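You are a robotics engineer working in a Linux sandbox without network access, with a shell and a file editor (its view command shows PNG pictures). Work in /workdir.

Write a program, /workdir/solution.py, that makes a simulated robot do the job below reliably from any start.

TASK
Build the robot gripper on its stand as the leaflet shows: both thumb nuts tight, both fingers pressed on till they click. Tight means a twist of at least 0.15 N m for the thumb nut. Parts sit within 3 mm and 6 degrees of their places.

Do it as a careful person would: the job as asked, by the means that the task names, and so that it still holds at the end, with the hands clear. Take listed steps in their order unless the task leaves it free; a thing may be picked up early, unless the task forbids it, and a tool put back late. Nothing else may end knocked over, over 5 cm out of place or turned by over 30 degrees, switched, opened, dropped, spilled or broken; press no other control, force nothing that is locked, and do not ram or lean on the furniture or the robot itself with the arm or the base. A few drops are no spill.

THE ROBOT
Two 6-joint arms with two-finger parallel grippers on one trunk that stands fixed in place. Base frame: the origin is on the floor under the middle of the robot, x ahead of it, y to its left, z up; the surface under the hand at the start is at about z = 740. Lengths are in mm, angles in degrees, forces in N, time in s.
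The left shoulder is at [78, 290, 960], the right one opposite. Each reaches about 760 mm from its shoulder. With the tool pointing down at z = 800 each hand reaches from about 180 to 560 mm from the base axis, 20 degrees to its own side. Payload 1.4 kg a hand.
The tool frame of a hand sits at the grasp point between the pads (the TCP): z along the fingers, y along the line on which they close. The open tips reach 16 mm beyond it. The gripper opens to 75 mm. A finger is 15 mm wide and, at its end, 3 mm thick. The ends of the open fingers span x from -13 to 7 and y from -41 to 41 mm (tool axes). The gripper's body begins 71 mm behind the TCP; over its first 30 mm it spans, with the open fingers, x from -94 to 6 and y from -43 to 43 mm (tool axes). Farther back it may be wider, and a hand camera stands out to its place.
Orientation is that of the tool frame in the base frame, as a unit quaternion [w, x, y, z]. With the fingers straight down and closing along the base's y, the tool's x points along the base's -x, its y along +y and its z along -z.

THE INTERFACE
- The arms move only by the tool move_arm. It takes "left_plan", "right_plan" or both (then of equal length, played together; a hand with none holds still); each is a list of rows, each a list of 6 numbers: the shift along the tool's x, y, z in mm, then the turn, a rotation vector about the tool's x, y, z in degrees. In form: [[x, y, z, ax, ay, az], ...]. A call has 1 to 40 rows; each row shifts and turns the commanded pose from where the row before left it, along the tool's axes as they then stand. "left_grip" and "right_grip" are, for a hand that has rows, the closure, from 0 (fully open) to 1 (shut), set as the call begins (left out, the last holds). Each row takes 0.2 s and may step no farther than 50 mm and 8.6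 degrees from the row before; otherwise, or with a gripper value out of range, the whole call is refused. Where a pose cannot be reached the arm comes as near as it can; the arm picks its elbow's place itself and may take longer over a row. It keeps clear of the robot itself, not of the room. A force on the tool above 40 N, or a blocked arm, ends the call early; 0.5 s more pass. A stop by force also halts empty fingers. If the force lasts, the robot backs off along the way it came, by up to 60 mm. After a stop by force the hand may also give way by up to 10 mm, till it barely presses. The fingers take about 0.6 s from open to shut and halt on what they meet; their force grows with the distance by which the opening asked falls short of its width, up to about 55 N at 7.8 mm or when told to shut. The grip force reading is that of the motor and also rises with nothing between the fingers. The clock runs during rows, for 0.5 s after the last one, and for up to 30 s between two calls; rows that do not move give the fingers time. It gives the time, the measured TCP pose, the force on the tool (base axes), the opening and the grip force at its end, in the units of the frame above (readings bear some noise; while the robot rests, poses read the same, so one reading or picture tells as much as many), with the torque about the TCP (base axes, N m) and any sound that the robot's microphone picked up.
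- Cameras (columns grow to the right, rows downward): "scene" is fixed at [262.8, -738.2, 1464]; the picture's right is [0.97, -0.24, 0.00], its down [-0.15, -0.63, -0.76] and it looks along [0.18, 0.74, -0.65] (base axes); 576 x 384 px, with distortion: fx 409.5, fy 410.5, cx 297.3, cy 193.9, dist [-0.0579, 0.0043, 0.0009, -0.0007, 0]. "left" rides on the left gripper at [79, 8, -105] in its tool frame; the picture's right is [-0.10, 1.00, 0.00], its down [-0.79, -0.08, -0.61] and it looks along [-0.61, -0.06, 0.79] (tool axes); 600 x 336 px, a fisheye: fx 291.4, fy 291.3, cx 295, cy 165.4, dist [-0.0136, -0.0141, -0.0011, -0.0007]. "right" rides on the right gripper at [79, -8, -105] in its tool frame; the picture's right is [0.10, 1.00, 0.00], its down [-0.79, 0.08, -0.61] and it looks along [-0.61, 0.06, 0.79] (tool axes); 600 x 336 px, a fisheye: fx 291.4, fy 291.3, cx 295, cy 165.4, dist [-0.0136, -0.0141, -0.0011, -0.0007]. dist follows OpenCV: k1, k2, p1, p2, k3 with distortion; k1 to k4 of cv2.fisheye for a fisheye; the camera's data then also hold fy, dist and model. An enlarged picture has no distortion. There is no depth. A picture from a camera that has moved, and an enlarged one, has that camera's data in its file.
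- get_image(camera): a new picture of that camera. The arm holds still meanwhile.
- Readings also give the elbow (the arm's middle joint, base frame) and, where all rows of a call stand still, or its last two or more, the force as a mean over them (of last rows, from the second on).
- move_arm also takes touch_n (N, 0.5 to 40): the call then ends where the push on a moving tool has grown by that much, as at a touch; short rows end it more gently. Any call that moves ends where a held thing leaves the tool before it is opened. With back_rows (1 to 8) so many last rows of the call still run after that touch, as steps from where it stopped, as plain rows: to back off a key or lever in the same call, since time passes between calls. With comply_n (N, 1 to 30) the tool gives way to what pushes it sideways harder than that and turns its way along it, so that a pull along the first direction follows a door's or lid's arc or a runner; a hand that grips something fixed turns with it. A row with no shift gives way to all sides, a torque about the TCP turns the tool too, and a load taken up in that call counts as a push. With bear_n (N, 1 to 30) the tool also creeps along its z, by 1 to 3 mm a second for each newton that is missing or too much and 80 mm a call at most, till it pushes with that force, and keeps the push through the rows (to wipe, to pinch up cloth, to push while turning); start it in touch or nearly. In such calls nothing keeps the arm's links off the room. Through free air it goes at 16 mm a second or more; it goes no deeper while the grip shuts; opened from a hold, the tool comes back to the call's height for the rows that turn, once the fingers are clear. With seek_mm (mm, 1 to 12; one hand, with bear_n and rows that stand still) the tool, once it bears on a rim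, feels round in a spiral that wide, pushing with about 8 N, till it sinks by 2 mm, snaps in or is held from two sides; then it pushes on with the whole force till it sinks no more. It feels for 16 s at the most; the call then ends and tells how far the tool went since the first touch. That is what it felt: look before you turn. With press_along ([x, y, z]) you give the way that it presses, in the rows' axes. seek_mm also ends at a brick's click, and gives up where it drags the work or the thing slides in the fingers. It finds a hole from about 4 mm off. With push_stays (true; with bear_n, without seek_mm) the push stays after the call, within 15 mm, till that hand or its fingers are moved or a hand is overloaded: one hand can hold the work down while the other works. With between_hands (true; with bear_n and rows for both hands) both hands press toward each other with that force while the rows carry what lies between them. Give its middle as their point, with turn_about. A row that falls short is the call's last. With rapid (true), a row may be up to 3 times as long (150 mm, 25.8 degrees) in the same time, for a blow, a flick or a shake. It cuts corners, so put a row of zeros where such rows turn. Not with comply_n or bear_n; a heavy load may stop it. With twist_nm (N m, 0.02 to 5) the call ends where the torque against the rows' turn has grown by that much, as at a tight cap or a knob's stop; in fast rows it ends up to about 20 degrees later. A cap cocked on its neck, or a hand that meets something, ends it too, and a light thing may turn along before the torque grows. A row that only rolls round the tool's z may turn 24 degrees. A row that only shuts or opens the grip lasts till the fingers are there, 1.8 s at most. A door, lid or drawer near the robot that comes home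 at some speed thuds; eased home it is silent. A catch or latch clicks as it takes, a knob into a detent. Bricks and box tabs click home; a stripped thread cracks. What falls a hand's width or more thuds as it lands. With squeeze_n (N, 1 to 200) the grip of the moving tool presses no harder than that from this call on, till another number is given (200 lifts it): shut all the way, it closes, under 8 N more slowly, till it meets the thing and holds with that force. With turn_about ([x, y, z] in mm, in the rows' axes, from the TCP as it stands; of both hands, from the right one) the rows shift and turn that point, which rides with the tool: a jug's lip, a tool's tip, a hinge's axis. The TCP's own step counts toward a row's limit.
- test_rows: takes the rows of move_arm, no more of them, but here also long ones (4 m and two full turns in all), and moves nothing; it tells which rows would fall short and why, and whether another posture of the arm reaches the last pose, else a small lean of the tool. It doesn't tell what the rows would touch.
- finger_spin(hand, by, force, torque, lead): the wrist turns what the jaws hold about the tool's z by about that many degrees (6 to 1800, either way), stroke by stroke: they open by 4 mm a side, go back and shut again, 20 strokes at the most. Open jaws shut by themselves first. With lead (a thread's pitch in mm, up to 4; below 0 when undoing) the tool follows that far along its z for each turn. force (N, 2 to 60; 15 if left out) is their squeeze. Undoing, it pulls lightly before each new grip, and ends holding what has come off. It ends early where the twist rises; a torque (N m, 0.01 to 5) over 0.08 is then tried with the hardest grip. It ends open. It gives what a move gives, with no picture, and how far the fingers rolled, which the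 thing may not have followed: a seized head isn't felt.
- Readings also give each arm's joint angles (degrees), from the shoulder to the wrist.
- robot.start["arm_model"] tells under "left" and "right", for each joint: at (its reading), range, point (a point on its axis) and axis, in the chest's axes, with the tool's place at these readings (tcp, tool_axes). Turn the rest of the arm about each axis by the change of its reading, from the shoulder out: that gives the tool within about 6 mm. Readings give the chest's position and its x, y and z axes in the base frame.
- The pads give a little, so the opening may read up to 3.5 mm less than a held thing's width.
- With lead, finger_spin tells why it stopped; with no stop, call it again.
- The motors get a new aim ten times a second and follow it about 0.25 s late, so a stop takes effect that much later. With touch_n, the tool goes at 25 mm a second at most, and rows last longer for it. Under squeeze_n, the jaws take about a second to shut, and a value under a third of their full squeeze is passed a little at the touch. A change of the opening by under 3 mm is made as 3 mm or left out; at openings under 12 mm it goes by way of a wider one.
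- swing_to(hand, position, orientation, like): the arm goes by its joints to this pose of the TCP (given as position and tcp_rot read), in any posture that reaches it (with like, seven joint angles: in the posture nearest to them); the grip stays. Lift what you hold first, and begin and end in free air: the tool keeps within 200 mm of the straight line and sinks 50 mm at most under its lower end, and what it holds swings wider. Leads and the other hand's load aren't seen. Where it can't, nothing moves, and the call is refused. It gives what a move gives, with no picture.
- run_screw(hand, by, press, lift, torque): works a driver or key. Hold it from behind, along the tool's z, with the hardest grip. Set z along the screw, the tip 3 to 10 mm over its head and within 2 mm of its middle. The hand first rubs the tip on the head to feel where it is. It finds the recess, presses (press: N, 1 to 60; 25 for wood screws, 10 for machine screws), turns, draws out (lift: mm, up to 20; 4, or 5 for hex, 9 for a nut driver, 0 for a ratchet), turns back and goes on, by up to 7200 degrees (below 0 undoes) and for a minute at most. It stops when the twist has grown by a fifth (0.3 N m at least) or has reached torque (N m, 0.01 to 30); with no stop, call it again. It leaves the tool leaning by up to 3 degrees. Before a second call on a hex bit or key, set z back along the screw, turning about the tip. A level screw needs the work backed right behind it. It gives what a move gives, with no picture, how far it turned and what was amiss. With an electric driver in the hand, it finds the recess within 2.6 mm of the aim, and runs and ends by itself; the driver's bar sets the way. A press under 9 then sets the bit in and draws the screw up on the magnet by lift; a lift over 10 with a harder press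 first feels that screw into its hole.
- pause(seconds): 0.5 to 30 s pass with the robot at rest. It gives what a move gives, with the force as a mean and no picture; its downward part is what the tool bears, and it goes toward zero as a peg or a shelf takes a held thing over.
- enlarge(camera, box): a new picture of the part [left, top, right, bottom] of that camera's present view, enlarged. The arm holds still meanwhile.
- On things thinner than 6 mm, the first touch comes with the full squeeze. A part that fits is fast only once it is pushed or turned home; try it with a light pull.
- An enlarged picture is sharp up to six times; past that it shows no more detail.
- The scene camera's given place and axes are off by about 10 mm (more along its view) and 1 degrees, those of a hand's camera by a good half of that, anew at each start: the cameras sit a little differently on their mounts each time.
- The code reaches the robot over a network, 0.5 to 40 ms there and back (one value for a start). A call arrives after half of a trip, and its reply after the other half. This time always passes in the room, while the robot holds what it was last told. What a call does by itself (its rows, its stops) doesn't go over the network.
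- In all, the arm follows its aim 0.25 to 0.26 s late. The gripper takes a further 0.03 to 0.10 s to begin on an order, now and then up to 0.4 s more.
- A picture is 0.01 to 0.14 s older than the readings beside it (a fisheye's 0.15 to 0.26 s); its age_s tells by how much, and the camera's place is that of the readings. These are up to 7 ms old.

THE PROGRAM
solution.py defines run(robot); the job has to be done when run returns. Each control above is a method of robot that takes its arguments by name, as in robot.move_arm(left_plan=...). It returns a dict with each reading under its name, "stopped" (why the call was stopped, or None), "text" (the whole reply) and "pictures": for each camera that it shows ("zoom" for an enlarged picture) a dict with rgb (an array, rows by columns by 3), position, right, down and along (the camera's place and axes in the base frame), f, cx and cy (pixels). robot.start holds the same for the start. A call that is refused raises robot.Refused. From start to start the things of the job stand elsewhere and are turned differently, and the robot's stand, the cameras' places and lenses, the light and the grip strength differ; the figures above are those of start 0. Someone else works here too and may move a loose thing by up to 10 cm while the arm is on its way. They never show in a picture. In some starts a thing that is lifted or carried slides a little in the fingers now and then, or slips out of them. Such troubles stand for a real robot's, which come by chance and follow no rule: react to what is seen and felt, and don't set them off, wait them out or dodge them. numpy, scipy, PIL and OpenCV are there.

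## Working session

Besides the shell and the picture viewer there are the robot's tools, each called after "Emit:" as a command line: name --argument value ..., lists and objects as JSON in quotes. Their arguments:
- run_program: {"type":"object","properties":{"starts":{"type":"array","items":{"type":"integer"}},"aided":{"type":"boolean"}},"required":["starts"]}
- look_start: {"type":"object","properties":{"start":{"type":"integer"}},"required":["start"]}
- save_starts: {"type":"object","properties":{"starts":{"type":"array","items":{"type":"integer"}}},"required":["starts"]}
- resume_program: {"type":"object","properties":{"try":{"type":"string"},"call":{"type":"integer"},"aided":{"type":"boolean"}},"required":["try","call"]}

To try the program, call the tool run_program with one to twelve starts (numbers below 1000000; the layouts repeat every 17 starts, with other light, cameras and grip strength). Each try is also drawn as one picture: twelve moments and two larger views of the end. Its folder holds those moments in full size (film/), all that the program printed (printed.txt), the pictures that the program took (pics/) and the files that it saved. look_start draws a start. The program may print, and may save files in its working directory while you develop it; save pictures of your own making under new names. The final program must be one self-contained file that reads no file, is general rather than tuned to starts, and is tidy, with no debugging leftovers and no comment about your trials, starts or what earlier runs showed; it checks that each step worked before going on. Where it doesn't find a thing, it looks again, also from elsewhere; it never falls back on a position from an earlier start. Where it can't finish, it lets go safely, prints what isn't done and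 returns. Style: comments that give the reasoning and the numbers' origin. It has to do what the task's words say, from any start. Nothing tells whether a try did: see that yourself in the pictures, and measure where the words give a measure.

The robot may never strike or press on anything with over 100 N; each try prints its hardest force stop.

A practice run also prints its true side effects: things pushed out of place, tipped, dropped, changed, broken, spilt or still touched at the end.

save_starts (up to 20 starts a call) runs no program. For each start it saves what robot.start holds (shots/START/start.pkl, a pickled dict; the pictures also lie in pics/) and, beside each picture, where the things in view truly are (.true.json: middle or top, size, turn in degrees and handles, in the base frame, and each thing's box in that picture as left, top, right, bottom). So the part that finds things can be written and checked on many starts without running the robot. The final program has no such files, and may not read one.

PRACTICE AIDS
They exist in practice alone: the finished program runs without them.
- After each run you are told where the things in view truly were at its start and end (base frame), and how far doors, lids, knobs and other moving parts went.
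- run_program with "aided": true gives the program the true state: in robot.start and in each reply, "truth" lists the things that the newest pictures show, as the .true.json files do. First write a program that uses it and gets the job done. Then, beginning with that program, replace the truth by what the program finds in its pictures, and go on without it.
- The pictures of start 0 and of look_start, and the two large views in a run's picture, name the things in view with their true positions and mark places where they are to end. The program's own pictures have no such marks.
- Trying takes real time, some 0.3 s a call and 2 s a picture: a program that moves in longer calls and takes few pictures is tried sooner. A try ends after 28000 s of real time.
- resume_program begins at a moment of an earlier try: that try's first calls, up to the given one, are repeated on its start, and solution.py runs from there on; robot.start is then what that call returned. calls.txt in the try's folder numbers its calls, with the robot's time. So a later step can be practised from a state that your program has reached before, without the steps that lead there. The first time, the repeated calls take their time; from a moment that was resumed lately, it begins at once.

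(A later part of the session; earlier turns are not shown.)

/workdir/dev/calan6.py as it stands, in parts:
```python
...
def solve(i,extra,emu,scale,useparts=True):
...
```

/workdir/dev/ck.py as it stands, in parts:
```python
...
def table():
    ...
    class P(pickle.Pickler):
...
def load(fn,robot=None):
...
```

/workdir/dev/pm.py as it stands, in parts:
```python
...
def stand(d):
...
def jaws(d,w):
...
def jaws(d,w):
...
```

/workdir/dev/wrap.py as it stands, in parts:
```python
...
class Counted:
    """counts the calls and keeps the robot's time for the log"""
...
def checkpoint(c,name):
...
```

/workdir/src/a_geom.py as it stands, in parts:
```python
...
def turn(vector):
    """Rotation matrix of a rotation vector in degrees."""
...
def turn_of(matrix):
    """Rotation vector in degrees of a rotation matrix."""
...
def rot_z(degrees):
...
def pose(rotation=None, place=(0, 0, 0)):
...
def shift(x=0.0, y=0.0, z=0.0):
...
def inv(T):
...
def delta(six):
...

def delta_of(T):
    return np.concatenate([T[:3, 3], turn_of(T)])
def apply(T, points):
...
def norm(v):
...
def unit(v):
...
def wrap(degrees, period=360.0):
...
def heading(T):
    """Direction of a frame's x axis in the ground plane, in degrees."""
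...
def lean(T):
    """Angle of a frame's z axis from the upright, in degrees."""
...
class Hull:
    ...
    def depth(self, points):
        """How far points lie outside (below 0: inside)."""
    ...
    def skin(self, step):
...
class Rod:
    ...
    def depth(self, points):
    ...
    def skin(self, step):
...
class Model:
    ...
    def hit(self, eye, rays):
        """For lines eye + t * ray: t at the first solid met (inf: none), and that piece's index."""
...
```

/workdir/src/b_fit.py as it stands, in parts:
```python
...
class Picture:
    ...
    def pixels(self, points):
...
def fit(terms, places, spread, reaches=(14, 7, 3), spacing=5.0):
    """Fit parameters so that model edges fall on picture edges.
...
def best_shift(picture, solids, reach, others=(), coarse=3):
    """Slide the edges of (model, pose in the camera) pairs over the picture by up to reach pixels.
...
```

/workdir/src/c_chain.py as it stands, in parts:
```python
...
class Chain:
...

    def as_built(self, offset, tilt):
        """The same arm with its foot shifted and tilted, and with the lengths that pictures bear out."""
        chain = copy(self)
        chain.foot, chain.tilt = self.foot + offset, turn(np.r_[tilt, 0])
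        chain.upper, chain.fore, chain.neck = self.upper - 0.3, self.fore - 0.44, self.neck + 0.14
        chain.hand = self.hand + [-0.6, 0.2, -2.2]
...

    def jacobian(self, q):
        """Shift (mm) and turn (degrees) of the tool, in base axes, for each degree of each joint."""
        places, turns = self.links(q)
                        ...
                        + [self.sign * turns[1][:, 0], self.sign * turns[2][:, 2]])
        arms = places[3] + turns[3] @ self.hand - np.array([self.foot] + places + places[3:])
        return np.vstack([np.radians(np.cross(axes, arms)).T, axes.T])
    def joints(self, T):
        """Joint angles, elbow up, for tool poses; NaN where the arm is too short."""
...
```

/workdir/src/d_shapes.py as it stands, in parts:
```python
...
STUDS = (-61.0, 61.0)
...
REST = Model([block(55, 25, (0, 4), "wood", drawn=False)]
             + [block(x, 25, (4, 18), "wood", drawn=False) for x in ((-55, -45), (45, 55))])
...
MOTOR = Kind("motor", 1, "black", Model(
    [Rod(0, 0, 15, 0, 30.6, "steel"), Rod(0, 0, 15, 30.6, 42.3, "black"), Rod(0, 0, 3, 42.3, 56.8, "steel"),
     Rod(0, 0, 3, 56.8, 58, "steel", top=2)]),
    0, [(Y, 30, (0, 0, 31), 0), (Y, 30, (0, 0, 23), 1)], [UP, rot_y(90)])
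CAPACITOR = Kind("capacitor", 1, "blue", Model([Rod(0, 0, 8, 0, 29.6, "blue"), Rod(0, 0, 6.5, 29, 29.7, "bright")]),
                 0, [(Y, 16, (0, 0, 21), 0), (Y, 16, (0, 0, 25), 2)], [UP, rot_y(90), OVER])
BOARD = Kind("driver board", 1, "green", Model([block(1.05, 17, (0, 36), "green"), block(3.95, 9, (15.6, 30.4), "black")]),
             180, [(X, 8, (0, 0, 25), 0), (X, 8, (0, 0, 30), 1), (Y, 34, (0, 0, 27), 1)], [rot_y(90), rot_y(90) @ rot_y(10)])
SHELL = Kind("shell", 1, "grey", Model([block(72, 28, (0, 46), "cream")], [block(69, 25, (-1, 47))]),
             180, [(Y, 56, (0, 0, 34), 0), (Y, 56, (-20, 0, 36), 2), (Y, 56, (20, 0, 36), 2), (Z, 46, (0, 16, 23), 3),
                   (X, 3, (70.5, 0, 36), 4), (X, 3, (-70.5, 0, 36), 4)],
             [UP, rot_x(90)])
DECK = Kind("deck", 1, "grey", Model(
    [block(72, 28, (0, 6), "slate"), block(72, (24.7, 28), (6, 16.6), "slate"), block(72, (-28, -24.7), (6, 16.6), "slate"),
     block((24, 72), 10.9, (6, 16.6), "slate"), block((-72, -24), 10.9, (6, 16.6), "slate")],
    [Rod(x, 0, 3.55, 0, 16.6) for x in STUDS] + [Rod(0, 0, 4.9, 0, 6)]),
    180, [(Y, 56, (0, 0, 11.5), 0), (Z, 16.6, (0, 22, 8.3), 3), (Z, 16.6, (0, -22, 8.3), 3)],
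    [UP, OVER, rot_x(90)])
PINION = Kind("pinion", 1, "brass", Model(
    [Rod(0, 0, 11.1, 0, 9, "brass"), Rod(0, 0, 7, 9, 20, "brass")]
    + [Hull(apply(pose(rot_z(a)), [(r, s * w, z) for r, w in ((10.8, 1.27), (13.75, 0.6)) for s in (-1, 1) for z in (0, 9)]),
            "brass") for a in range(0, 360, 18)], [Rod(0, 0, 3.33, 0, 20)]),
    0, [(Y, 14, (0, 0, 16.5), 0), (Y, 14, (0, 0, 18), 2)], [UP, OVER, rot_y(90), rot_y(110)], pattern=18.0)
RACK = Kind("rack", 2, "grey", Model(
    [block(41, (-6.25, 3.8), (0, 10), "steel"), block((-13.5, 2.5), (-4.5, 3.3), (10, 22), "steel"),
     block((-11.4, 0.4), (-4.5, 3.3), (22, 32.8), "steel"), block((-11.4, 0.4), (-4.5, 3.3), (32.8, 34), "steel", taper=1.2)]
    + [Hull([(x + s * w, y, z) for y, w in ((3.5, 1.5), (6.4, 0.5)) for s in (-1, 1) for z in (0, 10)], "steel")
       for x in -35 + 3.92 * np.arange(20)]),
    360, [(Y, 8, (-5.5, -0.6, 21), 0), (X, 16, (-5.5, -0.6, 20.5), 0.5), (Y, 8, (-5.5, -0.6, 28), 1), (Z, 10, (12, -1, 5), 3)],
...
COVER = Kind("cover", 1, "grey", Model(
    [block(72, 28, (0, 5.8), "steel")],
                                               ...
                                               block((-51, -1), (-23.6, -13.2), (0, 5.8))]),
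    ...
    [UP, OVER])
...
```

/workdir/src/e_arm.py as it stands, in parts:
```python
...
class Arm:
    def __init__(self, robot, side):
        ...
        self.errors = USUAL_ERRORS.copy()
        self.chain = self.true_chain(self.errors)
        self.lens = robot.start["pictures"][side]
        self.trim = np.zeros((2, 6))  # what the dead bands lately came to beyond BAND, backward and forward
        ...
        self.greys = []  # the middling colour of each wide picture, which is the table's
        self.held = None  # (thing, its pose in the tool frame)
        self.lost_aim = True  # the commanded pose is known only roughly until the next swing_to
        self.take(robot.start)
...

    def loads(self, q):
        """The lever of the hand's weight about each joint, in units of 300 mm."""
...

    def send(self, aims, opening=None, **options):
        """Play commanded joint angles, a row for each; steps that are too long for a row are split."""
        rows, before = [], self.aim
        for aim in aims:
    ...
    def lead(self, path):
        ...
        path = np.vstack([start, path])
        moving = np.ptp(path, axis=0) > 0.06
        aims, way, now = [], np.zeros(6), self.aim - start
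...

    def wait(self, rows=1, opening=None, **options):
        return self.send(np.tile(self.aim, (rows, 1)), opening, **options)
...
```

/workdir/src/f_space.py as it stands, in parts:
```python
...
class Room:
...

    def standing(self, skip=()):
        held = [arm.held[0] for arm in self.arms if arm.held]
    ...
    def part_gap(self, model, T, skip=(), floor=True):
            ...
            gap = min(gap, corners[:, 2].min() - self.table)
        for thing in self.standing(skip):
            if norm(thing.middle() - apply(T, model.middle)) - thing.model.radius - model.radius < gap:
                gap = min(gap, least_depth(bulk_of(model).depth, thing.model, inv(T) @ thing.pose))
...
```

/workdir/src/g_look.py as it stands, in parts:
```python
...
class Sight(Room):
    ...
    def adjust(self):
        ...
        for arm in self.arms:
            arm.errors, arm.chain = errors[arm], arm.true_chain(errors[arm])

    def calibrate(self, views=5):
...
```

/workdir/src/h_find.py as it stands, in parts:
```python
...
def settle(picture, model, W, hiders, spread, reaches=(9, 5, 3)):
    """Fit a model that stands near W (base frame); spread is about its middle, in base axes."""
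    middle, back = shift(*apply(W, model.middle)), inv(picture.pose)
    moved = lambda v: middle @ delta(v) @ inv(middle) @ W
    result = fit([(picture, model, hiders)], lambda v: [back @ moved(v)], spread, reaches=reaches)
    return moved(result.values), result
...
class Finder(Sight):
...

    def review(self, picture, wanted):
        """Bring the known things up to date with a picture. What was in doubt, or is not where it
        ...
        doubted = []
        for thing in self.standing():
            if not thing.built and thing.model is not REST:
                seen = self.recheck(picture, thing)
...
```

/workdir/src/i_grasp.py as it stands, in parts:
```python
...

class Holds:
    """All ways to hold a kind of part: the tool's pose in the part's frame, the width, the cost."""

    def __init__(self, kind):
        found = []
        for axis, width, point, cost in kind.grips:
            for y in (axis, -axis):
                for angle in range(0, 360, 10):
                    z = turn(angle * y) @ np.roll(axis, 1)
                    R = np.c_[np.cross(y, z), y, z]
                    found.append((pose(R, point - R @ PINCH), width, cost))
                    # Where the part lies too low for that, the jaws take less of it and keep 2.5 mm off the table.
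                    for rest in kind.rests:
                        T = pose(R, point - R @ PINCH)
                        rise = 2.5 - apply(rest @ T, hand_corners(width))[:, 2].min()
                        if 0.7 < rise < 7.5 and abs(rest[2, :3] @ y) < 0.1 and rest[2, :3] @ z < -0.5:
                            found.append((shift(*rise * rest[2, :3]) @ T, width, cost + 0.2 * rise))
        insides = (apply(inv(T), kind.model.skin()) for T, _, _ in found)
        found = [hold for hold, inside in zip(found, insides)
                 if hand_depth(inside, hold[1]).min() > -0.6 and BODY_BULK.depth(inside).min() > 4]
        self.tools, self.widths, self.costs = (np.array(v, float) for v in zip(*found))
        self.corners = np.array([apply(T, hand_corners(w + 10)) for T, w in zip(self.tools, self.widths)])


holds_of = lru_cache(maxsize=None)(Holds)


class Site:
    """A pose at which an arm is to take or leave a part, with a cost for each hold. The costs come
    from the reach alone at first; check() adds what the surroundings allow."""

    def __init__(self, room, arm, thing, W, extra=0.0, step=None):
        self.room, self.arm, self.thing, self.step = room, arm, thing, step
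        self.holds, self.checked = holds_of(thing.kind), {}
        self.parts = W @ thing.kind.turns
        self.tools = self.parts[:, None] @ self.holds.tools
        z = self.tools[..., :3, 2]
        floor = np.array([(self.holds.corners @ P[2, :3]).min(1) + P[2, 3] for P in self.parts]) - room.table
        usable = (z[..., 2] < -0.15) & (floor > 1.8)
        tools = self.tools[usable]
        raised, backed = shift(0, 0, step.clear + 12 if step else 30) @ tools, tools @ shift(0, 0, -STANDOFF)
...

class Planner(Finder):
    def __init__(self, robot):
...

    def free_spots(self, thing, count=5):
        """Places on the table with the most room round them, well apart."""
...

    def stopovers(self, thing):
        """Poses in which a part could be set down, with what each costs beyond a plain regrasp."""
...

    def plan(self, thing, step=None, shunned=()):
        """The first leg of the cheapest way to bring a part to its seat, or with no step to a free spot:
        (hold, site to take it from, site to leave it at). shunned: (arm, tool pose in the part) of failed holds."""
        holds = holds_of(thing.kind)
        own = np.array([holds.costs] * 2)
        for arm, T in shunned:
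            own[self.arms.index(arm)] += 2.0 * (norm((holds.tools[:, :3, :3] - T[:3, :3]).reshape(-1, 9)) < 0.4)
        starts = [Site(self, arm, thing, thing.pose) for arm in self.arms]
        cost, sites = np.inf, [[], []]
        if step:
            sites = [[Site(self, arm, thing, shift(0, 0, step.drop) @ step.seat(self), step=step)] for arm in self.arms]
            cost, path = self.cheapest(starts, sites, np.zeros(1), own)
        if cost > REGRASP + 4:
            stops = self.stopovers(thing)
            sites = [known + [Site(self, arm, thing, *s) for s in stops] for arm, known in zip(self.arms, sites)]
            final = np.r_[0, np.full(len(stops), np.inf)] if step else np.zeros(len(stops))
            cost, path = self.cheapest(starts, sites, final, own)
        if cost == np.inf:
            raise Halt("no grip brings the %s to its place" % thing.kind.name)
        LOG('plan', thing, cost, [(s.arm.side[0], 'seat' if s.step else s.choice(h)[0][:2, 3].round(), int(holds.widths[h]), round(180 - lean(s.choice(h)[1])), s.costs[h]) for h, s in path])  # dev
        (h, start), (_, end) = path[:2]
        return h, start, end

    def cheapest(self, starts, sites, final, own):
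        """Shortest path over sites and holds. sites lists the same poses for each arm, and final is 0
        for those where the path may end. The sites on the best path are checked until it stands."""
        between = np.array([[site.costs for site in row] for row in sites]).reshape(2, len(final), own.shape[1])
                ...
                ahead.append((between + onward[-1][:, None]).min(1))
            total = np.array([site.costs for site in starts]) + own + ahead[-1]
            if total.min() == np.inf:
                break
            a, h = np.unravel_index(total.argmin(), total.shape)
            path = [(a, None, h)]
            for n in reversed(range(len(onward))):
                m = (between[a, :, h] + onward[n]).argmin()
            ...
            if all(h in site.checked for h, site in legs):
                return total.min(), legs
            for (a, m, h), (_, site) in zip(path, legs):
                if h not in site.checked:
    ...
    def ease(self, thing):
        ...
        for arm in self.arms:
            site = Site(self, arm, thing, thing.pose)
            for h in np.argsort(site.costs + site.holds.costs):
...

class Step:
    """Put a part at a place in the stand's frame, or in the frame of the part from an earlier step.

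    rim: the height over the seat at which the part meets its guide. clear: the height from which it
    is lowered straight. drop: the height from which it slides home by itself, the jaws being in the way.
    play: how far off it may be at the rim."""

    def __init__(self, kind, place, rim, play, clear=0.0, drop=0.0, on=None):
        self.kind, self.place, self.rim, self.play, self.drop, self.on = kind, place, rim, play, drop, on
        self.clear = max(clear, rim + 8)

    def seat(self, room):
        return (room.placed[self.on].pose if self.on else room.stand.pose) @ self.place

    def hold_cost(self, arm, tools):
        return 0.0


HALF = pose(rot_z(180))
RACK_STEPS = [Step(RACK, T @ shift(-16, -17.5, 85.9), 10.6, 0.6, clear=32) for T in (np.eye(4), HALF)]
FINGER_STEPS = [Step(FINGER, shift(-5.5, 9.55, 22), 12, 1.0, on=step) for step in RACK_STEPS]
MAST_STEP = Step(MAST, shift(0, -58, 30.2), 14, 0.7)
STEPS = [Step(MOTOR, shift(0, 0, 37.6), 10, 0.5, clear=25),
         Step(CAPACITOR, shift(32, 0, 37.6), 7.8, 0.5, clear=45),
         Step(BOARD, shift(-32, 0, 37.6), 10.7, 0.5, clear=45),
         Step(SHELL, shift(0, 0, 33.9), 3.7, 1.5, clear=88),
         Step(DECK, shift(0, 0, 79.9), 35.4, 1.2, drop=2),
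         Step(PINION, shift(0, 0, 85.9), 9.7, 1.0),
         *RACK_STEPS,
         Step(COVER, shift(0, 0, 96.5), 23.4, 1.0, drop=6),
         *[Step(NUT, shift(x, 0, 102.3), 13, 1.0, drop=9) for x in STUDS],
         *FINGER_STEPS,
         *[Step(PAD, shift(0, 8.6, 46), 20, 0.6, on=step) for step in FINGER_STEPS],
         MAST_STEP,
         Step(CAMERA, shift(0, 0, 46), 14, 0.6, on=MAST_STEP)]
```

```bash
cd /workdir; python - <<'E'
p='src/c_chain.py'; s=open(p).read()
s=s.replace('''    def as_built(self, offset, tilt):
        """The same arm with its foot shifted and tilted, and with the lengths that pictures bear out."""
        chain = copy(self)
        chain.foot, chain.tilt = self.foot + offset, turn(np.r_[tilt, 0])
''','''    def moved(self, T):
        chain = copy(self)
        chain.foot, chain.tilt = apply(T, self.foot), T[:3, :3] @ self.tilt
        return chain

    def as_built(self, offset, tilt):
        """The same arm with its foot shifted and tilted, and with the lengths that pictures bear out."""
        chain = self.moved(about(self.foot, np.r_[offset, tilt, 0]))
''')
s=s.replace('''    def jacobian(self, q):
        """Shift (mm) and turn (degrees) of the tool, in base axes, for each degree of each joint."""''','''    def jacobian(self, q, point=None):
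        """Shift (mm) of the TCP or another point and turn (degrees), in base axes, for each degree of each joint."""''')
s=s.replace("arms = places[3] + turns[3] @ self.hand - np.array([self.foot] + places + places[3:])","point = places[3] + turns[3] @ self.hand if point is None else point\n        arms = point - np.array([self.foot] + places + places[3:])")
open(p,'w').write(s)

p='src/a_geom.py'; s=open(p).read()
s=s.replace('''def delta_of(T):''','''def about(point, six):
    """A small change whose turn is about a point."""
    R = turn(six[3:6])
    return pose(R, point + six[:3] - R @ point)


def delta_of(T):''')
open(p,'w').write(s)

p='src/h_find.py'; s=open(p).read()
s=s.replace('''    middle, back = shift(*apply(W, model.middle)), inv(picture.pose)
    moved = lambda v: middle @ delta(v) @ inv(middle) @ W
''','''    middle, back = apply(W, model.middle), inv(picture.pose)
    moved = lambda v: about(middle, v) @ W
''')
open(p,'w').write(s)

p='src/e_arm.py'; s=open(p).read()
s=s.replace("moving = np.ptp(path, axis=0) > 0.06","moving = np.ptp(path, axis=0) > 0.025")
s=s.replace('''    def wait(self, rows=1''','''    def nudge(self, point, miss, tolerance):
        """Make up for a small miss (shift of a point, turn) with as few joints as will do. Each joint
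        that is used adds an error of its own, and more so if it has to turn back through its dead band."""
        q, slack = self.joints(), self.slack()
        J, miss = self.chain.jacobian(q, point) / tolerance[:, None], miss / tolerance
        best = miss @ miss, None
        for mask in range(1, 64):
            used = (mask >> np.arange(6)) % 2 == 1
            step = np.zeros(6)
            step[used] = np.linalg.solve(J[:, used].T @ J[:, used] + 0.02 * np.eye(used.sum()), J[:, used].T @ miss)
            doubt = used * np.where(np.sign(step) * slack > 0.7, 0.03, 0.03 + 0.08 * self.band(q))
            cost = np.sum((J @ step - miss) ** 2) + np.sum((J * doubt) ** 2)
            best = min(best, (cost, step), key=lambda b: b[0])
        LOG('   nudge', miss * tolerance, best[1], slack)  # dev
        return best[1] is not None and self.follow([q + 0.8 * best[1], q + best[1]], rest=2)

    def push(self, point, force, rows=4):
        """Lead the joints so far that the hand pushes with a force (N, base axes) at a point."""
        torque = np.degrees(self.chain.jacobian(self.joints(), point)[:3].T @ force)
        aim = self.read + torque / STIFFNESS + np.tanh(torque / STIFFNESS / 0.3) * self.band(self.read)
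        return self.send(np.vstack([np.linspace(self.aim, aim, rows + 1)[1:], aim, aim]))

    def relax(self, rows=2):
        """Take the lead off all joints, so that the hand bears on nothing."""
        return self.send(np.linspace(self.aim, self.read, rows + 1)[1:])

    def wait(self, rows=1''')
s=s.replace('''    def send(self, aims, opening=None, **options):
        """Play commanded joint angles, a row for each; steps that are too long for a row are split."""''','''    def send(self, aims, opening=None, **options):
        """Play commanded joint angles, a row for each; steps that are too long for a row are split.
        Tells whether the call ran to its end."""''')
open(p,'w').write(s)

p='src/i_grasp.py'; s=open(p).read()
a=s.index('class Holds:'); b=s.index('class Planner')
s=s[:a]+'''class Holds:
    """Ways to hold a part: for each the tool's pose in the part's frame, the width and a cost."""

    def __init__(self, found, taken=False):
        self.found = found
        self.tools, self.widths, self.costs = (np.array(v, float) for v in zip(*found))
        self.corners = np.array([apply(T, hand_corners(w + 10)) for T, w in zip(self.tools, self.widths)])
        self.taken = np.arange(len(found)) >= len(found) - taken  # the last one may be the grip that a hand has now


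def own_depth(model, T, width):
    """How far a hand at T, in a part's frame, keeps off that part; its body has to keep 4 mm more."""
    inside = apply(inv(T), model.skin())
    return min(hand_depth(inside, width).min(), BODY_BULK.depth(inside).min() - 4)


@lru_cache(maxsize=None)
def holds_of(kind):
    found = []
    for axis, width, point, cost in kind.grips:
        for y in (axis, -axis):
            for angle in range(0, 360, 10):
                z = turn(angle * y) @ np.roll(axis, 1)
                R = np.c_[np.cross(y, z), y, z]
                T = pose(R, point - R @ PINCH)
                found.append((T, width, cost))
                # Where the part lies too low for that, the jaws take less of it and keep 2.5 mm off the table.
                for rest in kind.rests:
                    rise = 2.5 - apply(rest @ T, hand_corners(width))[:, 2].min()
                    if 0.7 < rise < 7.5 and abs(rest[2, :3] @ y) < 0.1 and rest[2, :3] @ z < -0.5:
                        found.append((shift(*rise * rest[2, :3]) @ T, width, cost + 0.2 * rise))
    return Holds([hold for hold in found if own_depth(kind.model, *hold[:2]) > -0.6])


class Site:
    """A pose at which an arm is to take or leave a part, with a cost for each hold. The costs come
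    from the reach alone at first; check() adds what the surroundings allow."""

    def __init__(self, room, arm, thing, holds, W, extra=0.0, step=None):
        self.room, self.arm, self.thing, self.holds, self.step = room, arm, thing, holds, step
        self.parts, self.checked = W @ thing.kind.turns, {}
        self.tools = self.parts[:, None] @ holds.tools
        floor = np.array([(holds.corners @ P[2, :3]).min(1) + P[2, 3] for P in self.parts]) - room.table
        usable = (self.tools[..., 2, 2] < -0.15) & (floor > np.where(holds.taken, -10, 1.8))
        tools = self.tools[usable]
        raised, backed = shift(0, 0, step.clear + 8 if step else 30) @ tools, tools @ shift(0, 0, -STANDOFF)
        margin = np.min([arm.margin(arm.chain.joints(T)) for T in ([tools, raised] if step else [tools, raised, backed])], 0)
        margin += 2.5 * np.broadcast_to(holds.taken, usable.shape)[usable]
        leaning = np.degrees(np.arccos(np.clip(-tools[:, 2, 2], -1, 1)))
        # The camera sees best from 20 to 60 degrees above a part; from straight above the jaws hide its foot.
        view = np.degrees(np.arcsin(unit(tools[:, :3, :3] @ (arm.mount()[:3, 3] - PINCH))[:, 2]))
        cost = (leaning / 45) ** 2 + (np.maximum(16 - margin, 0) / 7) ** 2 + np.maximum(4 - floor[usable], 0) / 2
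        cost += np.maximum(np.abs(view - 40) - 22, 0) / (10 if step else 25)
        self.table = np.full(usable.shape, np.inf)
        self.table[usable] = np.where(margin > 4, cost + extra, np.inf)
        self.costs = self.table.min(0)

    def check(self, h):
        """Settle the cost of a hold, and the best of the part's equal turns for it."""
        room, width, best = self.room, self.holds.widths[h], (np.inf, None, None)
        least = 0.3 if self.holds.taken[h] else 2.0
        for s in np.argsort(self.table[:, h]):
            if self.table[s, h] >= best[0]:
                break
            T = self.tools[s, h]
            if self.step:
                way = [shift(0, 0, up) @ T for up in np.arange(self.step.drop(self.holds.tools[h], width), self.step.clear + 8, 15)]
            else:
                way = [T, T @ shift(0, 0, -0.4 * STANDOFF), T @ shift(0, 0, -STANDOFF), shift(0, 0, 15) @ T]
            for spare, dearer in ((12, 0), (7, 0.7)) if self.step else ((22, 0), (11, 1.0)):
                opening, gap = min(width + spare, OPEN), FAR if way else 0.0
                for W in way:
                    gap = min(gap, room.hand_gap(W, opening, [self.thing], floor=False))
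                    if gap < least:
                        break
                cost = self.table[s, h] + dearer + (max(7 - gap, 0) / 3) ** 2
                if gap >= least and cost < best[0] and room.link_gap(self.arm, self.arm.chain.joints(T)) > 8:
                    best = cost, s, opening
        self.costs[h], self.checked[h] = best[0], best[1:]

    def choice(self, h):
        """The part's pose, the tool's pose and the opening for a checked hold."""
        s, opening = self.checked[h]
        return self.parts[s], self.tools[s, h], opening


'''+s[b:]
a=s.index('    def free_spots'); b=s.index('    def stopovers')
s=s[:a]+'''    def free_spots(self, thing):
        """The roomiest place in each of five strips of the table, from right to left."""
        spots = []
        for middle in (-280, -130, 0, 130, 280):
            grid = np.array([(x, middle + y, self.table + 8) for x in range(240, 481, 20) for y in range(-60, 61, 20)])
            room = np.min([bulk_of(t.model).depth(apply(inv(t.pose), grid)) - (50 if t is self.stand else 0)
                           for t in self.standing([thing])] + [wall.depth(grid) - 40 for wall in self.walls], 0)
            score = np.minimum(room, thing.model.radius + 60) - 0.1 * norm(grid[:, :2] - [340, middle])
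            if room[score.argmax()] > 0.3 * thing.model.radius + 15:
                spots.append(grid[score.argmax()] - [0, 0, 8])
        return spots

'''+s[b:]
a=s.index('    def plan(self'); b=s.index('    def cheapest')
s=s[:a]+'''    def plan(self, thing, step=None, shunned=()):
        """The next leg of the cheapest way to bring a part to its seat, or with no step to a free spot:
        (hold, site), where it is to be taken or, if it is in hand, left. shunned lists the holds that
        have failed, as (arm, tool's pose in the part)."""
        holds, holder = holds_of(thing.kind), self.holder(thing)
        if holder:
            holds = Holds(holds.found + [(inv(holder.held[1]), holder.span, 0.0)], taken=True)
        own = np.array([np.where(holds.taken, np.inf, holds.costs)] * 2)
        for arm, T in shunned:
            own[self.arms.index(arm)] += 2.0 * (norm((holds.tools[:, :3, :3] - T[:3, :3]).reshape(-1, 9)) < 0.4)
        starts = None if holder else [Site(self, arm, thing, holds, thing.pose) for arm in self.arms]
        cost, sites = np.inf, [[], []]
        if step:
            sites = [[Site(self, arm, thing, holds, step.seat(self), step=step)] for arm in self.arms]
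            cost, path = self.cheapest(holder, starts, sites, np.zeros(1), own)
        if cost > REGRASP + 4:
            stops = self.stopovers(thing)
            sites = [known + [Site(self, arm, thing, holds, *s) for s in stops] for arm, known in zip(self.arms, sites)]
            final = np.r_[0, np.full(len(stops), np.inf)] if step else np.zeros(len(stops))
            cost, path = self.cheapest(holder, starts, sites, final, own)
        if cost == np.inf:
            raise Stuck("no grip brings the %s to its place" % thing.kind.name)
        LOG('plan', thing, cost, [(s.arm.side[0], 'seat' if s.step else s.choice(h)[0][:2, 3].round(), int(holds.widths[h]), round(180 - lean(s.choice(h)[1])), s.costs[h]) for h, s in path])  # dev
        return path[0]

'''+s[b:]
s=s.replace("def cheapest(self, starts, sites, final, own):","def cheapest(self, holder, starts, sites, final, own):")
s=s.replace('''            total = np.array([site.costs for site in starts]) + own + ahead[-1]
            if total.min() == np.inf:
                break
            a, h = np.unravel_index(total.argmin(), total.shape)
            path = [(a, None, h)]
''','''            if holder:
                total = np.full(own.shape, np.inf)
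                total[self.arms.index(holder), -1] = ahead[-1][self.arms.index(holder), -1]
            else:
                total = np.array([site.costs for site in starts]) + own + ahead[-1]
            if total.min() == np.inf:
                break
            a, h = np.unravel_index(total.argmin(), total.shape)
            path = [] if holder else [(a, None, h)]
''')
s=s.replace("site = Site(self, arm, thing, thing.pose)","site = Site(self, arm, thing, holds_of(thing.kind), thing.pose)")
a=s.index('class Step:'); 
s=s[:a]+'''class Step:
    """Put a part at a place in the stand's frame, or in the frame of the part from an earlier step.

    rim: the height over the seat at which the part meets its guide; play: how far off it may be there.
    clear: the height from which it is lowered straight. flush: it is as wide as what it sits on."""

    def __init__(self, kind, place, rim, play, clear=0.0, flush=False, on=None):
        self.kind, self.place, self.rim, self.play, self.flush, self.on = kind, place, rim, play, flush, on
        self.clear = max(clear, rim + 10)

    def seat(self, room):
        return (room.placed[self.on].pose if self.on else room.stand.pose) @ self.place

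    def drop(self, hold, width):
        """Jaws that reach below a flush part let go of it this high, and it slides home on the studs."""
        return max(0.0, 2.0 - apply(hold, hand_corners(width))[:, 2].min()) if self.flush else 0.0


HALF = pose(rot_z(180))
MOTOR_STEP = Step(MOTOR, shift(0, 0, 37.6), 10, 0.5, clear=25)
DECK_STEP = Step(DECK, shift(0, 0, 79.9), 35.4, 1.2, flush=True)
RACK_STEPS = [Step(RACK, T @ shift(-16, -17.5, 85.9), 10.6, 0.6, clear=32) for T in (np.eye(4), HALF)]
FINGER_STEPS = [Step(FINGER, shift(-5.5, 9.55, 22), 12, 1.0, on=step) for step in RACK_STEPS]
MAST_STEP = Step(MAST, shift(0, -58, 30.2), 14, 0.7)
STEPS = [MOTOR_STEP,
         Step(CAPACITOR, shift(32, 0, 37.6), 7.8, 0.5, clear=45),
         Step(BOARD, shift(-32, 0, 37.6), 10.7, 0.5, clear=45),
         Step(SHELL, shift(0, 0, 33.9), 3.7, 1.3, clear=92),
         DECK_STEP,
         Step(PINION, shift(0, 0, 48.3), 9.7, 1.0, on=MOTOR_STEP),
         *RACK_STEPS,
         Step(COVER, shift(0, 0, 96.5), 23.4, 1.0, flush=True),
         *[Step(NUT, shift(x, 0, 102.3), 13, 1.0) for x in STUDS],
         *FINGER_STEPS,
         *[Step(PAD, shift(0, 8.6, 46), 20, 0.6, on=step) for step in FINGER_STEPS],
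         MAST_STEP,
         Step(CAMERA, shift(0, 0, 46), 14, 0.6, on=MAST_STEP)]
'''
s=s.replace('''class Holds:''','''class Stuck(Halt):
    """There is no way on from here that the planner knows."""


class Holds:''')
open(p,'w').write(s)
p='src/f_space.py'; s=open(p).read()
s=s.replace('''    def standing(self, skip=()):''','''    def holder(self, thing):
        return next((arm for arm in self.arms if arm.held and arm.held[0] is thing), None)

    def standing(self, skip=()):''')
open(p,'w').write(s)
p='src/e_arm.py'; s=open(p).read()
s=s.replace('''        self.held = None  # (thing, its pose in the tool frame)
''','''        self.held, self.span = None, 0.0  # (thing, its pose in the tool frame), and its width there
''')
open(p,'w').write(s)
E
cat > src/j_work.py <<'E'
from i_grasp import *


# ----------------------------------------------------------------------------------------------
# Taking parts up and setting them down.
# ----------------------------------------------------------------------------------------------

SQUEEZE = 35  # N: holds the heaviest part at any lean, and is far from crushing any


class Handler(Planner):
    def __init__(self, robot):
        super().__init__(robot)
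        self.shunned = []

    def locate(self, arm, thing, W, reach, spread):
        """A close picture of a part that lies near W: its pose by that picture, and how likely that is."""
        model = thing.model
        picture = arm.picture(apply(W, model.middle), model.radius + reach + 6)
        hiders, back = self.hiders(picture, [thing]), inv(picture.pose)
        middle = apply(back @ W, model.middle)
        change, _ = best_shift(picture, [(model, back @ W)], reach * picture.f / middle[2], hiders, coarse=4)
        slid = on_plane(picture, picture.pixels(apply(change, middle)), apply(W, model.middle)[2])
        W, result = settle(picture, model, shift(*slid - apply(W, model.middle)) @ W, hiders, spread, (14, 7, 3))
        KEEP('locate ' + thing.kind.name, picture, [(model, back @ W)] + hiders)  # dev
        return W, result.share * likeness(picture, model, back @ W, hiders)[0]

    def fetch(self, thing, h, site):
        """Take a part up. Tells whether that worked; if not, what is known of the table is up to date."""
        arm, hold, width = site.arm, site.holds.tools[h], site.holds.widths[h]
        part, tool, opening = site.choice(h)
        hold = inv(thing.pose) @ part @ hold
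        self.travel(arm, arm.chain.joints(tool @ shift(0, 0, -STANDOFF)), opening, rest=2)
        known = list(self.things)
        self.review(arm.picture(thing.middle(), 150), ANY_WAY, [thing])
        W, likely = self.locate(arm, thing, thing.pose, 10, [4, 4, 2, 0.7, 0.7, 5])
        LOG(' hover', likely, delta_of(inv(thing.pose) @ W))  # dev
        if likely < 0.25:
            self.lose(thing)
            return False
        if any(t not in known and self.hand_gap(tool, opening, [thing], floor=False) < 2 for t in self.things):
            return False
        # The picture gives the part against the hand, so the arm is corrected rather than the table's height.
        arm.chain = arm.chain.moved(shift(0, 0, thing.middle()[2] - apply(W, thing.model.middle)[2]))
        thing.pose = self.level(thing, W)
        hold = self.nearest_turn(thing.kind, inv(thing.pose) @ tool, hold) @ hold
        if not arm.glide(thing.pose @ hold, 16, rest=2):
            raise Halt("the %s hand met something" % arm.side)
        for _ in range(2):
            W, likely = self.locate(arm, thing, thing.pose, 5, [2, 2, 1, 0.5, 0.5, 3])
            goal = self.level(thing, W) @ hold
            goal = self.level(thing, W) @ self.nearest_turn(thing.kind, inv(self.level(thing, W)) @ arm.tool(), hold) @ hold
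            miss = delta_of(inv(arm.tool()) @ goal)
            LOG(' at grip', likely, miss)  # dev
            if likely < 0.2:
                self.retreat(arm, thing)
                self.lose(thing)
                return False
            thing.pose = self.level(thing, W)
            if (np.abs(miss) < [2, 1.3, 2, 4, 6, 4]).all():
                break
            arm.glide(goal, rest=2)
        arm.wait(6, opening=0, squeeze_n=SQUEEZE)
        LOG(' shut', arm.width, width, arm.reply[arm.side + '_grasp_force'])  # dev
        if abs(arm.width - width + 1.2) > 3.5:
            arm.wait(2, opening)
            self.retreat(arm, thing)
            self.shunned.append((arm, site.holds.tools[h]))
            return False
        # The jaws have centred the part and squared it with their faces.
        G = inv(arm.tool()) @ thing.pose
        G = pose(turn(np.degrees(np.cross(G[:3, :3] @ hold[:3, 1], Y)))) @ G
        arm.held, arm.span = (thing, shift(0, -apply(G, apply(hold, PINCH))[1], 0) @ G), width
        arm.glide(shift(0, 0, 28) @ arm.tool(), 9, rest=2)
        arm.forget_fix()
        return self.weigh_up(arm)

    def level(self, thing, W):
        """A measured pose, with the height and the lean that the part is known to have."""
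        level = pose(rot_z(heading(W @ inv(thing.pose)))) @ thing.pose
        return shift(*(apply(W, thing.model.middle) - apply(level, thing.model.middle)) * [1, 1, 0]) @ level

    def nearest_turn(self, kind, A, B):
        """Of the turns that leave a part as it is, the one that brings B nearest to A."""
        M = A[:2, :3] @ B[:2, :3].T
        angle = np.degrees(np.arctan2(M[1, 0] - M[0, 1], M[0, 0] + M[1, 1]))
        return pose(rot_z(angle - wrap(angle, kind.period) if kind.period else angle))

    def weigh_up(self, arm):
        """Measure how a part sits in the jaws. It can have slid along them and swung about their axis."""
        thing, G = arm.held
        if arm.width < arm.span - 5:
            return self.dropped(arm)
        model = thing.model
        picture = arm.picture(apply(arm.tool() @ G, model.middle), model.radius + 14)
        hiders, eye = self.hiders(picture, [thing]), inv(arm.mount())
        best = 0.0, G
        for swings, reach in (((0,), 3), (range(-40, 41, 8), 12)):
            slid = []
            for swing in swings:
                T = eye @ about(PINCH, [0, 0, 0, 0, swing, 0]) @ G
                change, score = best_shift(picture, [(model, T)], reach * picture.f / 140, hiders, coarse=4)
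                moved = inv(eye)[:3, :3] @ (apply(change @ T, model.middle) - apply(T, model.middle))
                slid.append((score, shift(*moved * [1, 0, 1]) @ inv(eye) @ T))
            for _, guess in sorted(slid, key=lambda s: -s[0])[:3]:
                result = fit([(picture, model, hiders)], lambda v: [eye @ about(PINCH, v) @ guess], [3, 0.8, 3, 2, 4, 2])
                found = about(PINCH, result.values) @ guess
                best = max(best, (result.share * likeness(picture, model, eye @ found, hiders)[0], found), key=lambda b: b[0])
            if best[0] > 0.4:
                break
        LOG(' in hand', best[0], delta_of(shift(*-PINCH) @ best[1] @ inv(G) @ shift(*PINCH)), arm.width)  # dev
        KEEP('hand ' + thing.kind.name, picture, [(model, eye @ best[1])] + hiders)  # dev
        if best[0] > 0.2:
            arm.held = thing, best[1]
        return True

    def dropped(self, arm):
        """A part has left the jaws: it has to be found again."""
        thing, G = arm.held
        thing.pose, arm.held = arm.tool() @ G, None
        LOG('DROPPED', thing)  # dev
        self.lose(thing)
        return False

    def lose(self, thing):
        """Look for a part that is not where it was, from there outward."""
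        self.things = [t for t in self.things if t is not thing]
        self.last_seen = thing.middle()

    def retreat(self, arm, thing=None):
        """Draw an open hand away, upward or backward, whichever leaves more air."""
        start, ways = arm.tool(), []
        for share in (0.0, 0.5, 1.0):
            way = unit(share * -start[:3, 2] + (1 - share) * Z)
            for length in (60, 40, 20):
                line = [shift(*way * s) @ start for s in np.linspace(0, length, 6)[1:]]
                if arm.margin(arm.chain.joints(line[-1])) > 1:
                    gaps = [self.hand_gap(T, arm.width) for T in line]
                    ways.append((min(min(gaps), 5) + 0.05 * gaps[-1], line[-1]))
                    break
        if ways:
            arm.glide(max(ways, key=lambda w: w[0])[1], 14, rest=1)

    def set_down(self, arm, part, opening):
        """Put the part in hand on the table and let go."""
        thing, G = arm.held
        tool = part @ inv(G)
        tool = shift(0, 0, max(0.0, self.table + 1 - apply(tool, hand_corners(opening))[:, 2].min())) @ tool
        self.travel(arm, arm.chain.joints(shift(0, 0, 28) @ tool), rest=0)
        # 1.5 mm more than the arm's model asks for makes sure that it touches; the arm gives way.
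        arm.glide(shift(0, 0, -1.5) @ tool, 9, free=False)
        arm.wait(2, opening)
        arm.held, thing.pose, thing.likely = None, part, 1.0
        self.retreat(arm)


# ----------------------------------------------------------------------------------------------
# Fitting parts. The hand's own camera and the other hand's watch the part and its seat from two
# sides, which takes the arm's errors out and gives the depth that one camera lacks.
# ----------------------------------------------------------------------------------------------

GATE = 3.0  # a part is lined up this high over its rim


class Fitter(Handler):
    def assembly(self, skip=()):
        return [t for t in self.things if (t.built or t is self.stand) and t not in skip]

    def post_watcher(self, arm, tools, part):
        """Put the other hand where its camera sees a part at its rim, across the working camera's view."""
        watcher, (thing, G) = self.other(arm), arm.held
        foot = thing.model.skin()[thing.model.skin()[:, 2] < 10]
        marks = apply(part, foot[self.random.choice(len(foot), 40)])
        focus, busy = marks.mean(0), [arm.chain.joints(T) for T in tools]
        q, eyes = self.viewpoints(watcher, focus, (200, 380), (15, 50), aside=(-20, 20), above=(4, 22), count=6000)
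        stays = apply(inv(watcher.camera()), focus)
        if abs(stays[0]) < 0.5 * stays[2] and 0 < stays[1] < 0.45 * stays[2]:
            q, eyes = np.vstack([q, watcher.joints()]), np.vstack([eyes, watcher.camera()[:3, 3]])
        across = unit(focus - eyes) @ unit(focus - (tools[0] @ arm.mount())[:3, 3])
        costs = 5 * across ** 2 + norm(focus - eyes) / 150 + 0.3 * self.effort(watcher, q)
        solids = [(hand_model(round(arm.width)), tools[0])] + [(t.model, t.pose) for t in self.standing()
                                                                if norm(t.middle() - focus) < 150]
        balls = arm_balls(arm, busy[0])[np.r_[2:9, -2, -1]]

        def hidden(eye):
            rays = marks - eye
            share = np.clip(((balls[:, None, :3] - eye) * rays).sum(-1) / (rays * rays).sum(-1), 0, 1)
            lost = (norm(eye + share[..., None] * rays - balls[:, None, :3]) < balls[:, 3:]).any(0)
            for model, T in solids:
                lost |= model.hit(apply(inv(T), eye), rays @ T[:3, :3])[0] < 0.99
            return lost.mean()

        picks = [k for k in np.argsort(costs)[:700] if min(self.arms_gap(watcher, q[k], b) for b in busy) > 45][:150]
        costs = np.array([costs[k] + 6 * hidden(eyes[k]) for k in picks])
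        found = self.go_first(watcher, q[picks], costs)
        LOG(' watcher', found, len(q), len(picks), norm(focus - watcher.camera()[:3, 3]), hidden(watcher.camera()[:3, 3]), unit(focus - watcher.camera()[:3, 3]) @ unit(focus - (tools[0] @ arm.mount())[:3, 3]))  # dev
        return [watcher] if found else []

    def observe(self, arms, thing, step, slip=1.0):
        """Fit the assembly and a part to a picture from each of the arms. This corrects the arms for
        the time being, the part's pose (in the jaws, if it is held), and that of the part it goes on.
        slip scales how far the part may have moved. Tells how well the part's edges matched."""
        holder = self.holder(thing)
        where = lambda: holder.tool() @ holder.held[1] if holder else thing.pose
        mate = self.placed[step.on] if step.on and step.on.kind is not MOTOR else None
        rim = apply(step.seat(self), [0, 0, step.rim])
        reach = np.vstack([apply(where(), thing.model.corners), rim - 15, rim + 15])
        centre = (reach.min(0) + reach.max(0)) / 2
        pictures = [arm.picture(centre, norm(reach - centre).max() + 12) for arm in arms]
        for picture in pictures:
            if not picture.arm.fixed:
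                back = inv(picture.pose)
                solids = [(t.model, back @ t.pose) for t in self.assembly([thing])]
                change, _ = best_shift(picture, solids, 7 * picture.f / norm(apply(back, centre)),
                                       self.hiders(picture, self.assembly([thing])), coarse=4)
                picture.arm.chain = picture.arm.chain.moved(shift(*centre - apply(picture.pose @ change @ back, centre)))
                picture.pose = picture.arm.camera()
        terms, owners = [], []
        for k, picture in enumerate(pictures):
            for t in [thing] + self.assembly([thing]):
                terms.append((picture, t.model, self.hiders(picture, [t])))
                owners.append((k, t))
        spread = [([0.7] * 3 + [0.1] * 3) if arm.fixed else ([2.5] * 3 + [0.4] * 3) for arm in arms]
        spread += [slip * np.array([1.5, 0.5, 1.5, 1, 2, 1] if holder else [1, 1, 1, 2, 2, 2])]
        spread += [[1, 1, 0.4, 1.2, 1.2, 1.5]] if mate else []
        tool, n = holder and holder.tool(), len(arms)

        def changes(v):
            fixes = [about(centre, six) for six in v.reshape(-1, 6)[:n]]
            if holder:
                grip = about(PINCH, v[6 * n:]) @ holder.held[1]
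                moved = {thing: fixes[arms.index(holder)] @ tool @ grip}
            else:
                grip, moved = None, {thing: about(thing.middle(), v[6 * n:]) @ thing.pose}
            if mate:
                moved[mate] = about(rim, v[-6:]) @ mate.pose
            return fixes, grip, moved

        def places(v):
            fixes, _, moved = changes(v)
            backs = [inv(fix @ picture.pose) for fix, picture in zip(fixes, pictures)]
            return [backs[k] @ moved.get(t, t.pose) for k, t in owners]

        result = fit(terms, places, np.concatenate(spread), (16, 8, 3), 6.0)
        fixes, grip, moved = changes(result.values)
        for k, picture in enumerate(pictures): KEEP('observe ' + thing.kind.name, picture, [(t.model, T) for (j, t), T in zip(owners, places(result.values)) if j == k] + self.hiders(picture, self.assembly() + [thing]))  # dev
        for arm, fix in zip(arms, fixes):
            arm.chain, arm.fixed = arm.chain.moved(fix), True
        for t, W in moved.items():
            t.pose = W
        if holder:
            holder.held = thing, grip
        LOG('  observe', ['%s:%d/%.2f' % (t.kind.name[:4] if t.kind else 'stand', c, s) for (_, t), c, s in zip(owners, result.counts, result.shares) if c > 15], result.values.round(1))  # dev
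        own = [(count, share) for (_, t), count, share in zip(owners, result.counts, result.shares) if t is thing]
        return sum(c * s for c, s in own) / max(1, sum(c for c, _ in own))

    def offset(self, thing, step):
        """The seat, turned as the part is, and the part's miss: shift of its foot and turn, in base axes."""
        holder = self.holder(thing)
        W, seat = holder.tool() @ holder.held[1] if holder else thing.pose, step.seat(self)
        seat = seat @ self.nearest_turn(thing.kind, inv(seat) @ W, np.eye(4))
        return seat, np.r_[W[:3, 3] - seat[:3, 3], turn_of(W[:3, :3] @ seat[:3, :3].T)]

    def line_up(self, arm, cameras, step):
        """Bring the part in hand to the gate. From there it is dipped in by the shoulder alone, as other
        joints would first have to cross their dead bands; the gate lies where that arc begins."""
        thing = arm.held[0]
        length = max(np.abs(thing.model.corners[:, :2]).max(), 1)
        tolerance = np.array([0.4 * step.play] * 2 + [1.2] + [min(1.0, 35 / length)] * 2
                             + [np.degrees(0.4 * step.play / length) if thing.kind.period else 30])
        for attempt in range(7):
            if attempt in (1, 2, 4) and looked < attempt - 1 or attempt == 1:
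                self.observe(cameras, thing, step)
                looked = attempt
            seat, miss = self.offset(thing, step)
            point = seat[:3, 3] + miss[:3]
            arc = arm.chain.jacobian(arm.joints(), point)[:3, 1]
            up = unit(seat[:3, 2])
            miss[:3] -= step.rim * up + arc / arc[2] * np.clip(miss[2] - step.rim, GATE - 0.7, GATE + 1.5)
            LOG('  gate', miss)  # dev
            if attempt and (np.abs(miss) < 1.5 * tolerance).all():
                break
            if attempt == 0 or norm(miss[:3]) > 4 or norm(miss[3:]) > 4:
                arm.glide(about(point, -miss + [0, 0, 1.0, 0, 0, 0]) @ arm.tool(), 12, rest=2)
            elif not arm.nudge(point, -miss, tolerance):
                break
            self.check_hold(arm)

    def check_hold(self, arm):
        if arm.width < arm.span - 5:
            self.dropped(arm)
            raise Halt("a part slipped from the %s hand" % arm.side)

    def dip(self, arm, step, height):
        """Lower the part in hand from the gate to a height over its seat. Gives the height that it reached."""
        thing = arm.held[0]
        seat, miss = self.offset(thing, step)
        q, path = arm.joints(), []
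        if miss[2] > step.rim:
            fall = arm.chain.jacobian(q, seat[:3, 3] + miss[:3])[2, 1]
            path = list(q + np.outer([0.4, 0.7, 1], [0, (step.rim - 2 - miss[2]) / fall, 0, 0, 0, 0]))
        goal = seat @ shift(0, 0, height) @ inv(arm.held[1])
        start = arm.chain.tool(path[-1]) if path else arm.tool()
        arm.follow(np.vstack(path + [arm.straight(goal, start)]), free=False)
        self.check_hold(arm)
        LOG('  dip to', height, self.offset(thing, step)[1], arm.force)  # dev
        return self.offset(thing, step)[1][2]

    def fit_part(self, arm, step, part, opening):
        """Put the part in hand into its seat, let go, and see whether it sits."""
        thing, G = arm.held
        over = lambda height: shift(0, 0, height) @ part @ inv(arm.held[1])
        cameras = [arm] + self.post_watcher(arm, [over(step.rim + GATE), over(step.clear + 30)], shift(0, 0, step.rim + GATE) @ part)
        self.travel(arm, arm.chain.joints(over(step.clear + 6)), rest=2)
        self.check_hold(arm)
        if self.observe([arm], thing, step, 1.5) < 0.3:
            self.weigh_up(arm)
        for attempt in range(6):
            self.line_up(arm, cameras, step)
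            drop = step.drop(inv(arm.held[1]), arm.span)
            trial = max(drop - 2, step.rim - 10)
            height = self.dip(arm, step, trial)
            if height < trial + 3.5 and trial > drop - 2:
                height = self.dip(arm, step, drop - 2)
            self.observe(cameras, thing, step)
            height = self.offset(thing, step)[1][2]
            LOG(' down', self.offset(thing, step)[1])  # dev
            if height < max(drop + 1.5, step.rim - 4):
                break
            arm.glide(shift(0, 0, step.rim + GATE + 2 - height) @ arm.tool(), 6)
        else:
            raise Halt("the %s won't go in" % thing.kind.name)
        arm.relax()
        arm.wait(2, opening)
        seat, miss = self.offset(thing, step)
        arm.held, thing.pose = None, shift(*miss[:2], 0) @ seat
        self.retreat(arm)
        self.observe(cameras, thing, step, 1.5)
        seat, miss = self.offset(thing, step)
        LOG('SEATED', thing.kind.name, miss)  # dev
        thing.built, self.placed[step] = True, thing
        thing.pose = shift(*miss[:2], 0) @ seat @ pose(rot_z(miss[5]))
        for hand in self.arms:
            hand.forget_fix()

    def do_step(self, step):
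        for _ in range(12):
            holder = next((arm for arm in self.arms if arm.held), None)
            thing = holder.held[0] if holder else min(self.loose(step.kind), key=lambda t: norm(t.middle() - step.seat(self)[:3, 3]))
            h, site = self.plan(thing, step, self.shunned)
            part, _, opening = site.choice(h)
            if not holder:
                if not self.fetch(thing, h, site):
                    raise Halt("fetch failed")
            elif site.step:
                return self.fit_part(holder, step, part, opening)
            else:
                self.set_down(holder, part, opening)
E
python - <<'E'
p='/workdir/src/e_arm.py'; s=open(p).read()
s=s.replace("        self.chain = self.true_chain(self.errors)\n","        self.forget_fix()\n")
s=s.replace('''    def loads(self, q):''','''    def forget_fix(self):
        """Close pictures correct the chain for one place and posture; go back to the one for all places."""
        self.chain, self.fixed = self.true_chain(self.errors), False

    def loads(self, q):''')
open(p,'w').write(s)
p='/workdir/src/g_look.py'; s=open(p).read()
s=s.replace("            arm.errors, arm.chain = errors[arm], arm.true_chain(errors[arm])\n","            arm.errors = errors[arm]\n            arm.forget_fix()\n")
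open(p,'w').write(s)
p='/workdir/src/h_find.py'; s=open(p).read()
s=s.replace("def review(self, picture, wanted):","def review(self, picture, wanted, skip=()):").replace('''        for thing in self.standing():
            if not thing.built and thing.model is not REST:''','''        for thing in self.standing(skip):
            if not thing.built and thing.model is not REST and thing is not self.stand:''')
open(p,'w').write(s)
E
cat > dev/devrun.py <<'E'
from wrap import *
from j_work import *
import json
def run(robot):
    cfg=json.load(open('/workdir/dev/cfg.json'))
    r=Counted(robot)
    if cfg.get('resume'):
        S.n,c=ck.load(cfg['resume'],r)
        c.__class__=Fitter
        for k,v in dict(placed={},shunned=[]).items(): c.__dict__.setdefault(k,v)
        c.placed={STEPS[k] if isinstance(k,int) else k:v for k,v in c.placed.items()}
        for a in c.arms: a.__dict__.setdefault('fixed',False); a.__dict__.setdefault('span',0)
    else:
        c=Fitter(r)
        for a in c.arms: a.find_aim()
        c.find_all(); checkpoint(c,'found')
    try:
        for k,step in enumerate(STEPS[:cfg['until']]):
            if step not in c.placed:
                c.do_step(step); checkpoint(c,str(k+1))
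    except Exception: LOG(traceback.format_exc())
E
python - <<'E'
p='/workdir/dev/ck.py'; s=open(p).read()
s=s.replace("    return t\n","    G=sys.modules.get('i_grasp')\n    for k,st in enumerate(G.STEPS if G else ()): t['step%d'%k]=st\n    return t\n",1)
open(p,'w').write(s)
E
cat > solution.py <<'E'
import sys; sys.path[:0]=['/workdir/src','/workdir/dev']
from devrun import run
E
cat > dev/rs.sh <<'E'
# usage: rs.sh run ckname until  -> sets cfg, prints the call number
cd /workdir; echo "{\"resume\":\"/workdir/runs/$1/ck_$2.pkl\",\"until\":$3}" > dev/cfg.json; grep "checkpoint $2 " runs/$1/log.txt
E
sh dev/rs.sh 016_start25 found 3; python -c "
import sys; sys.path[:0]=['/workdir/src','/workdir/dev']
import devrun"; tail -2 runs/016_start25/calls.txt
```

```text
  67  130.5 checkpoint found cpu 39.51
66 130.5 s move_arm
67 130.5 s enlarge
```

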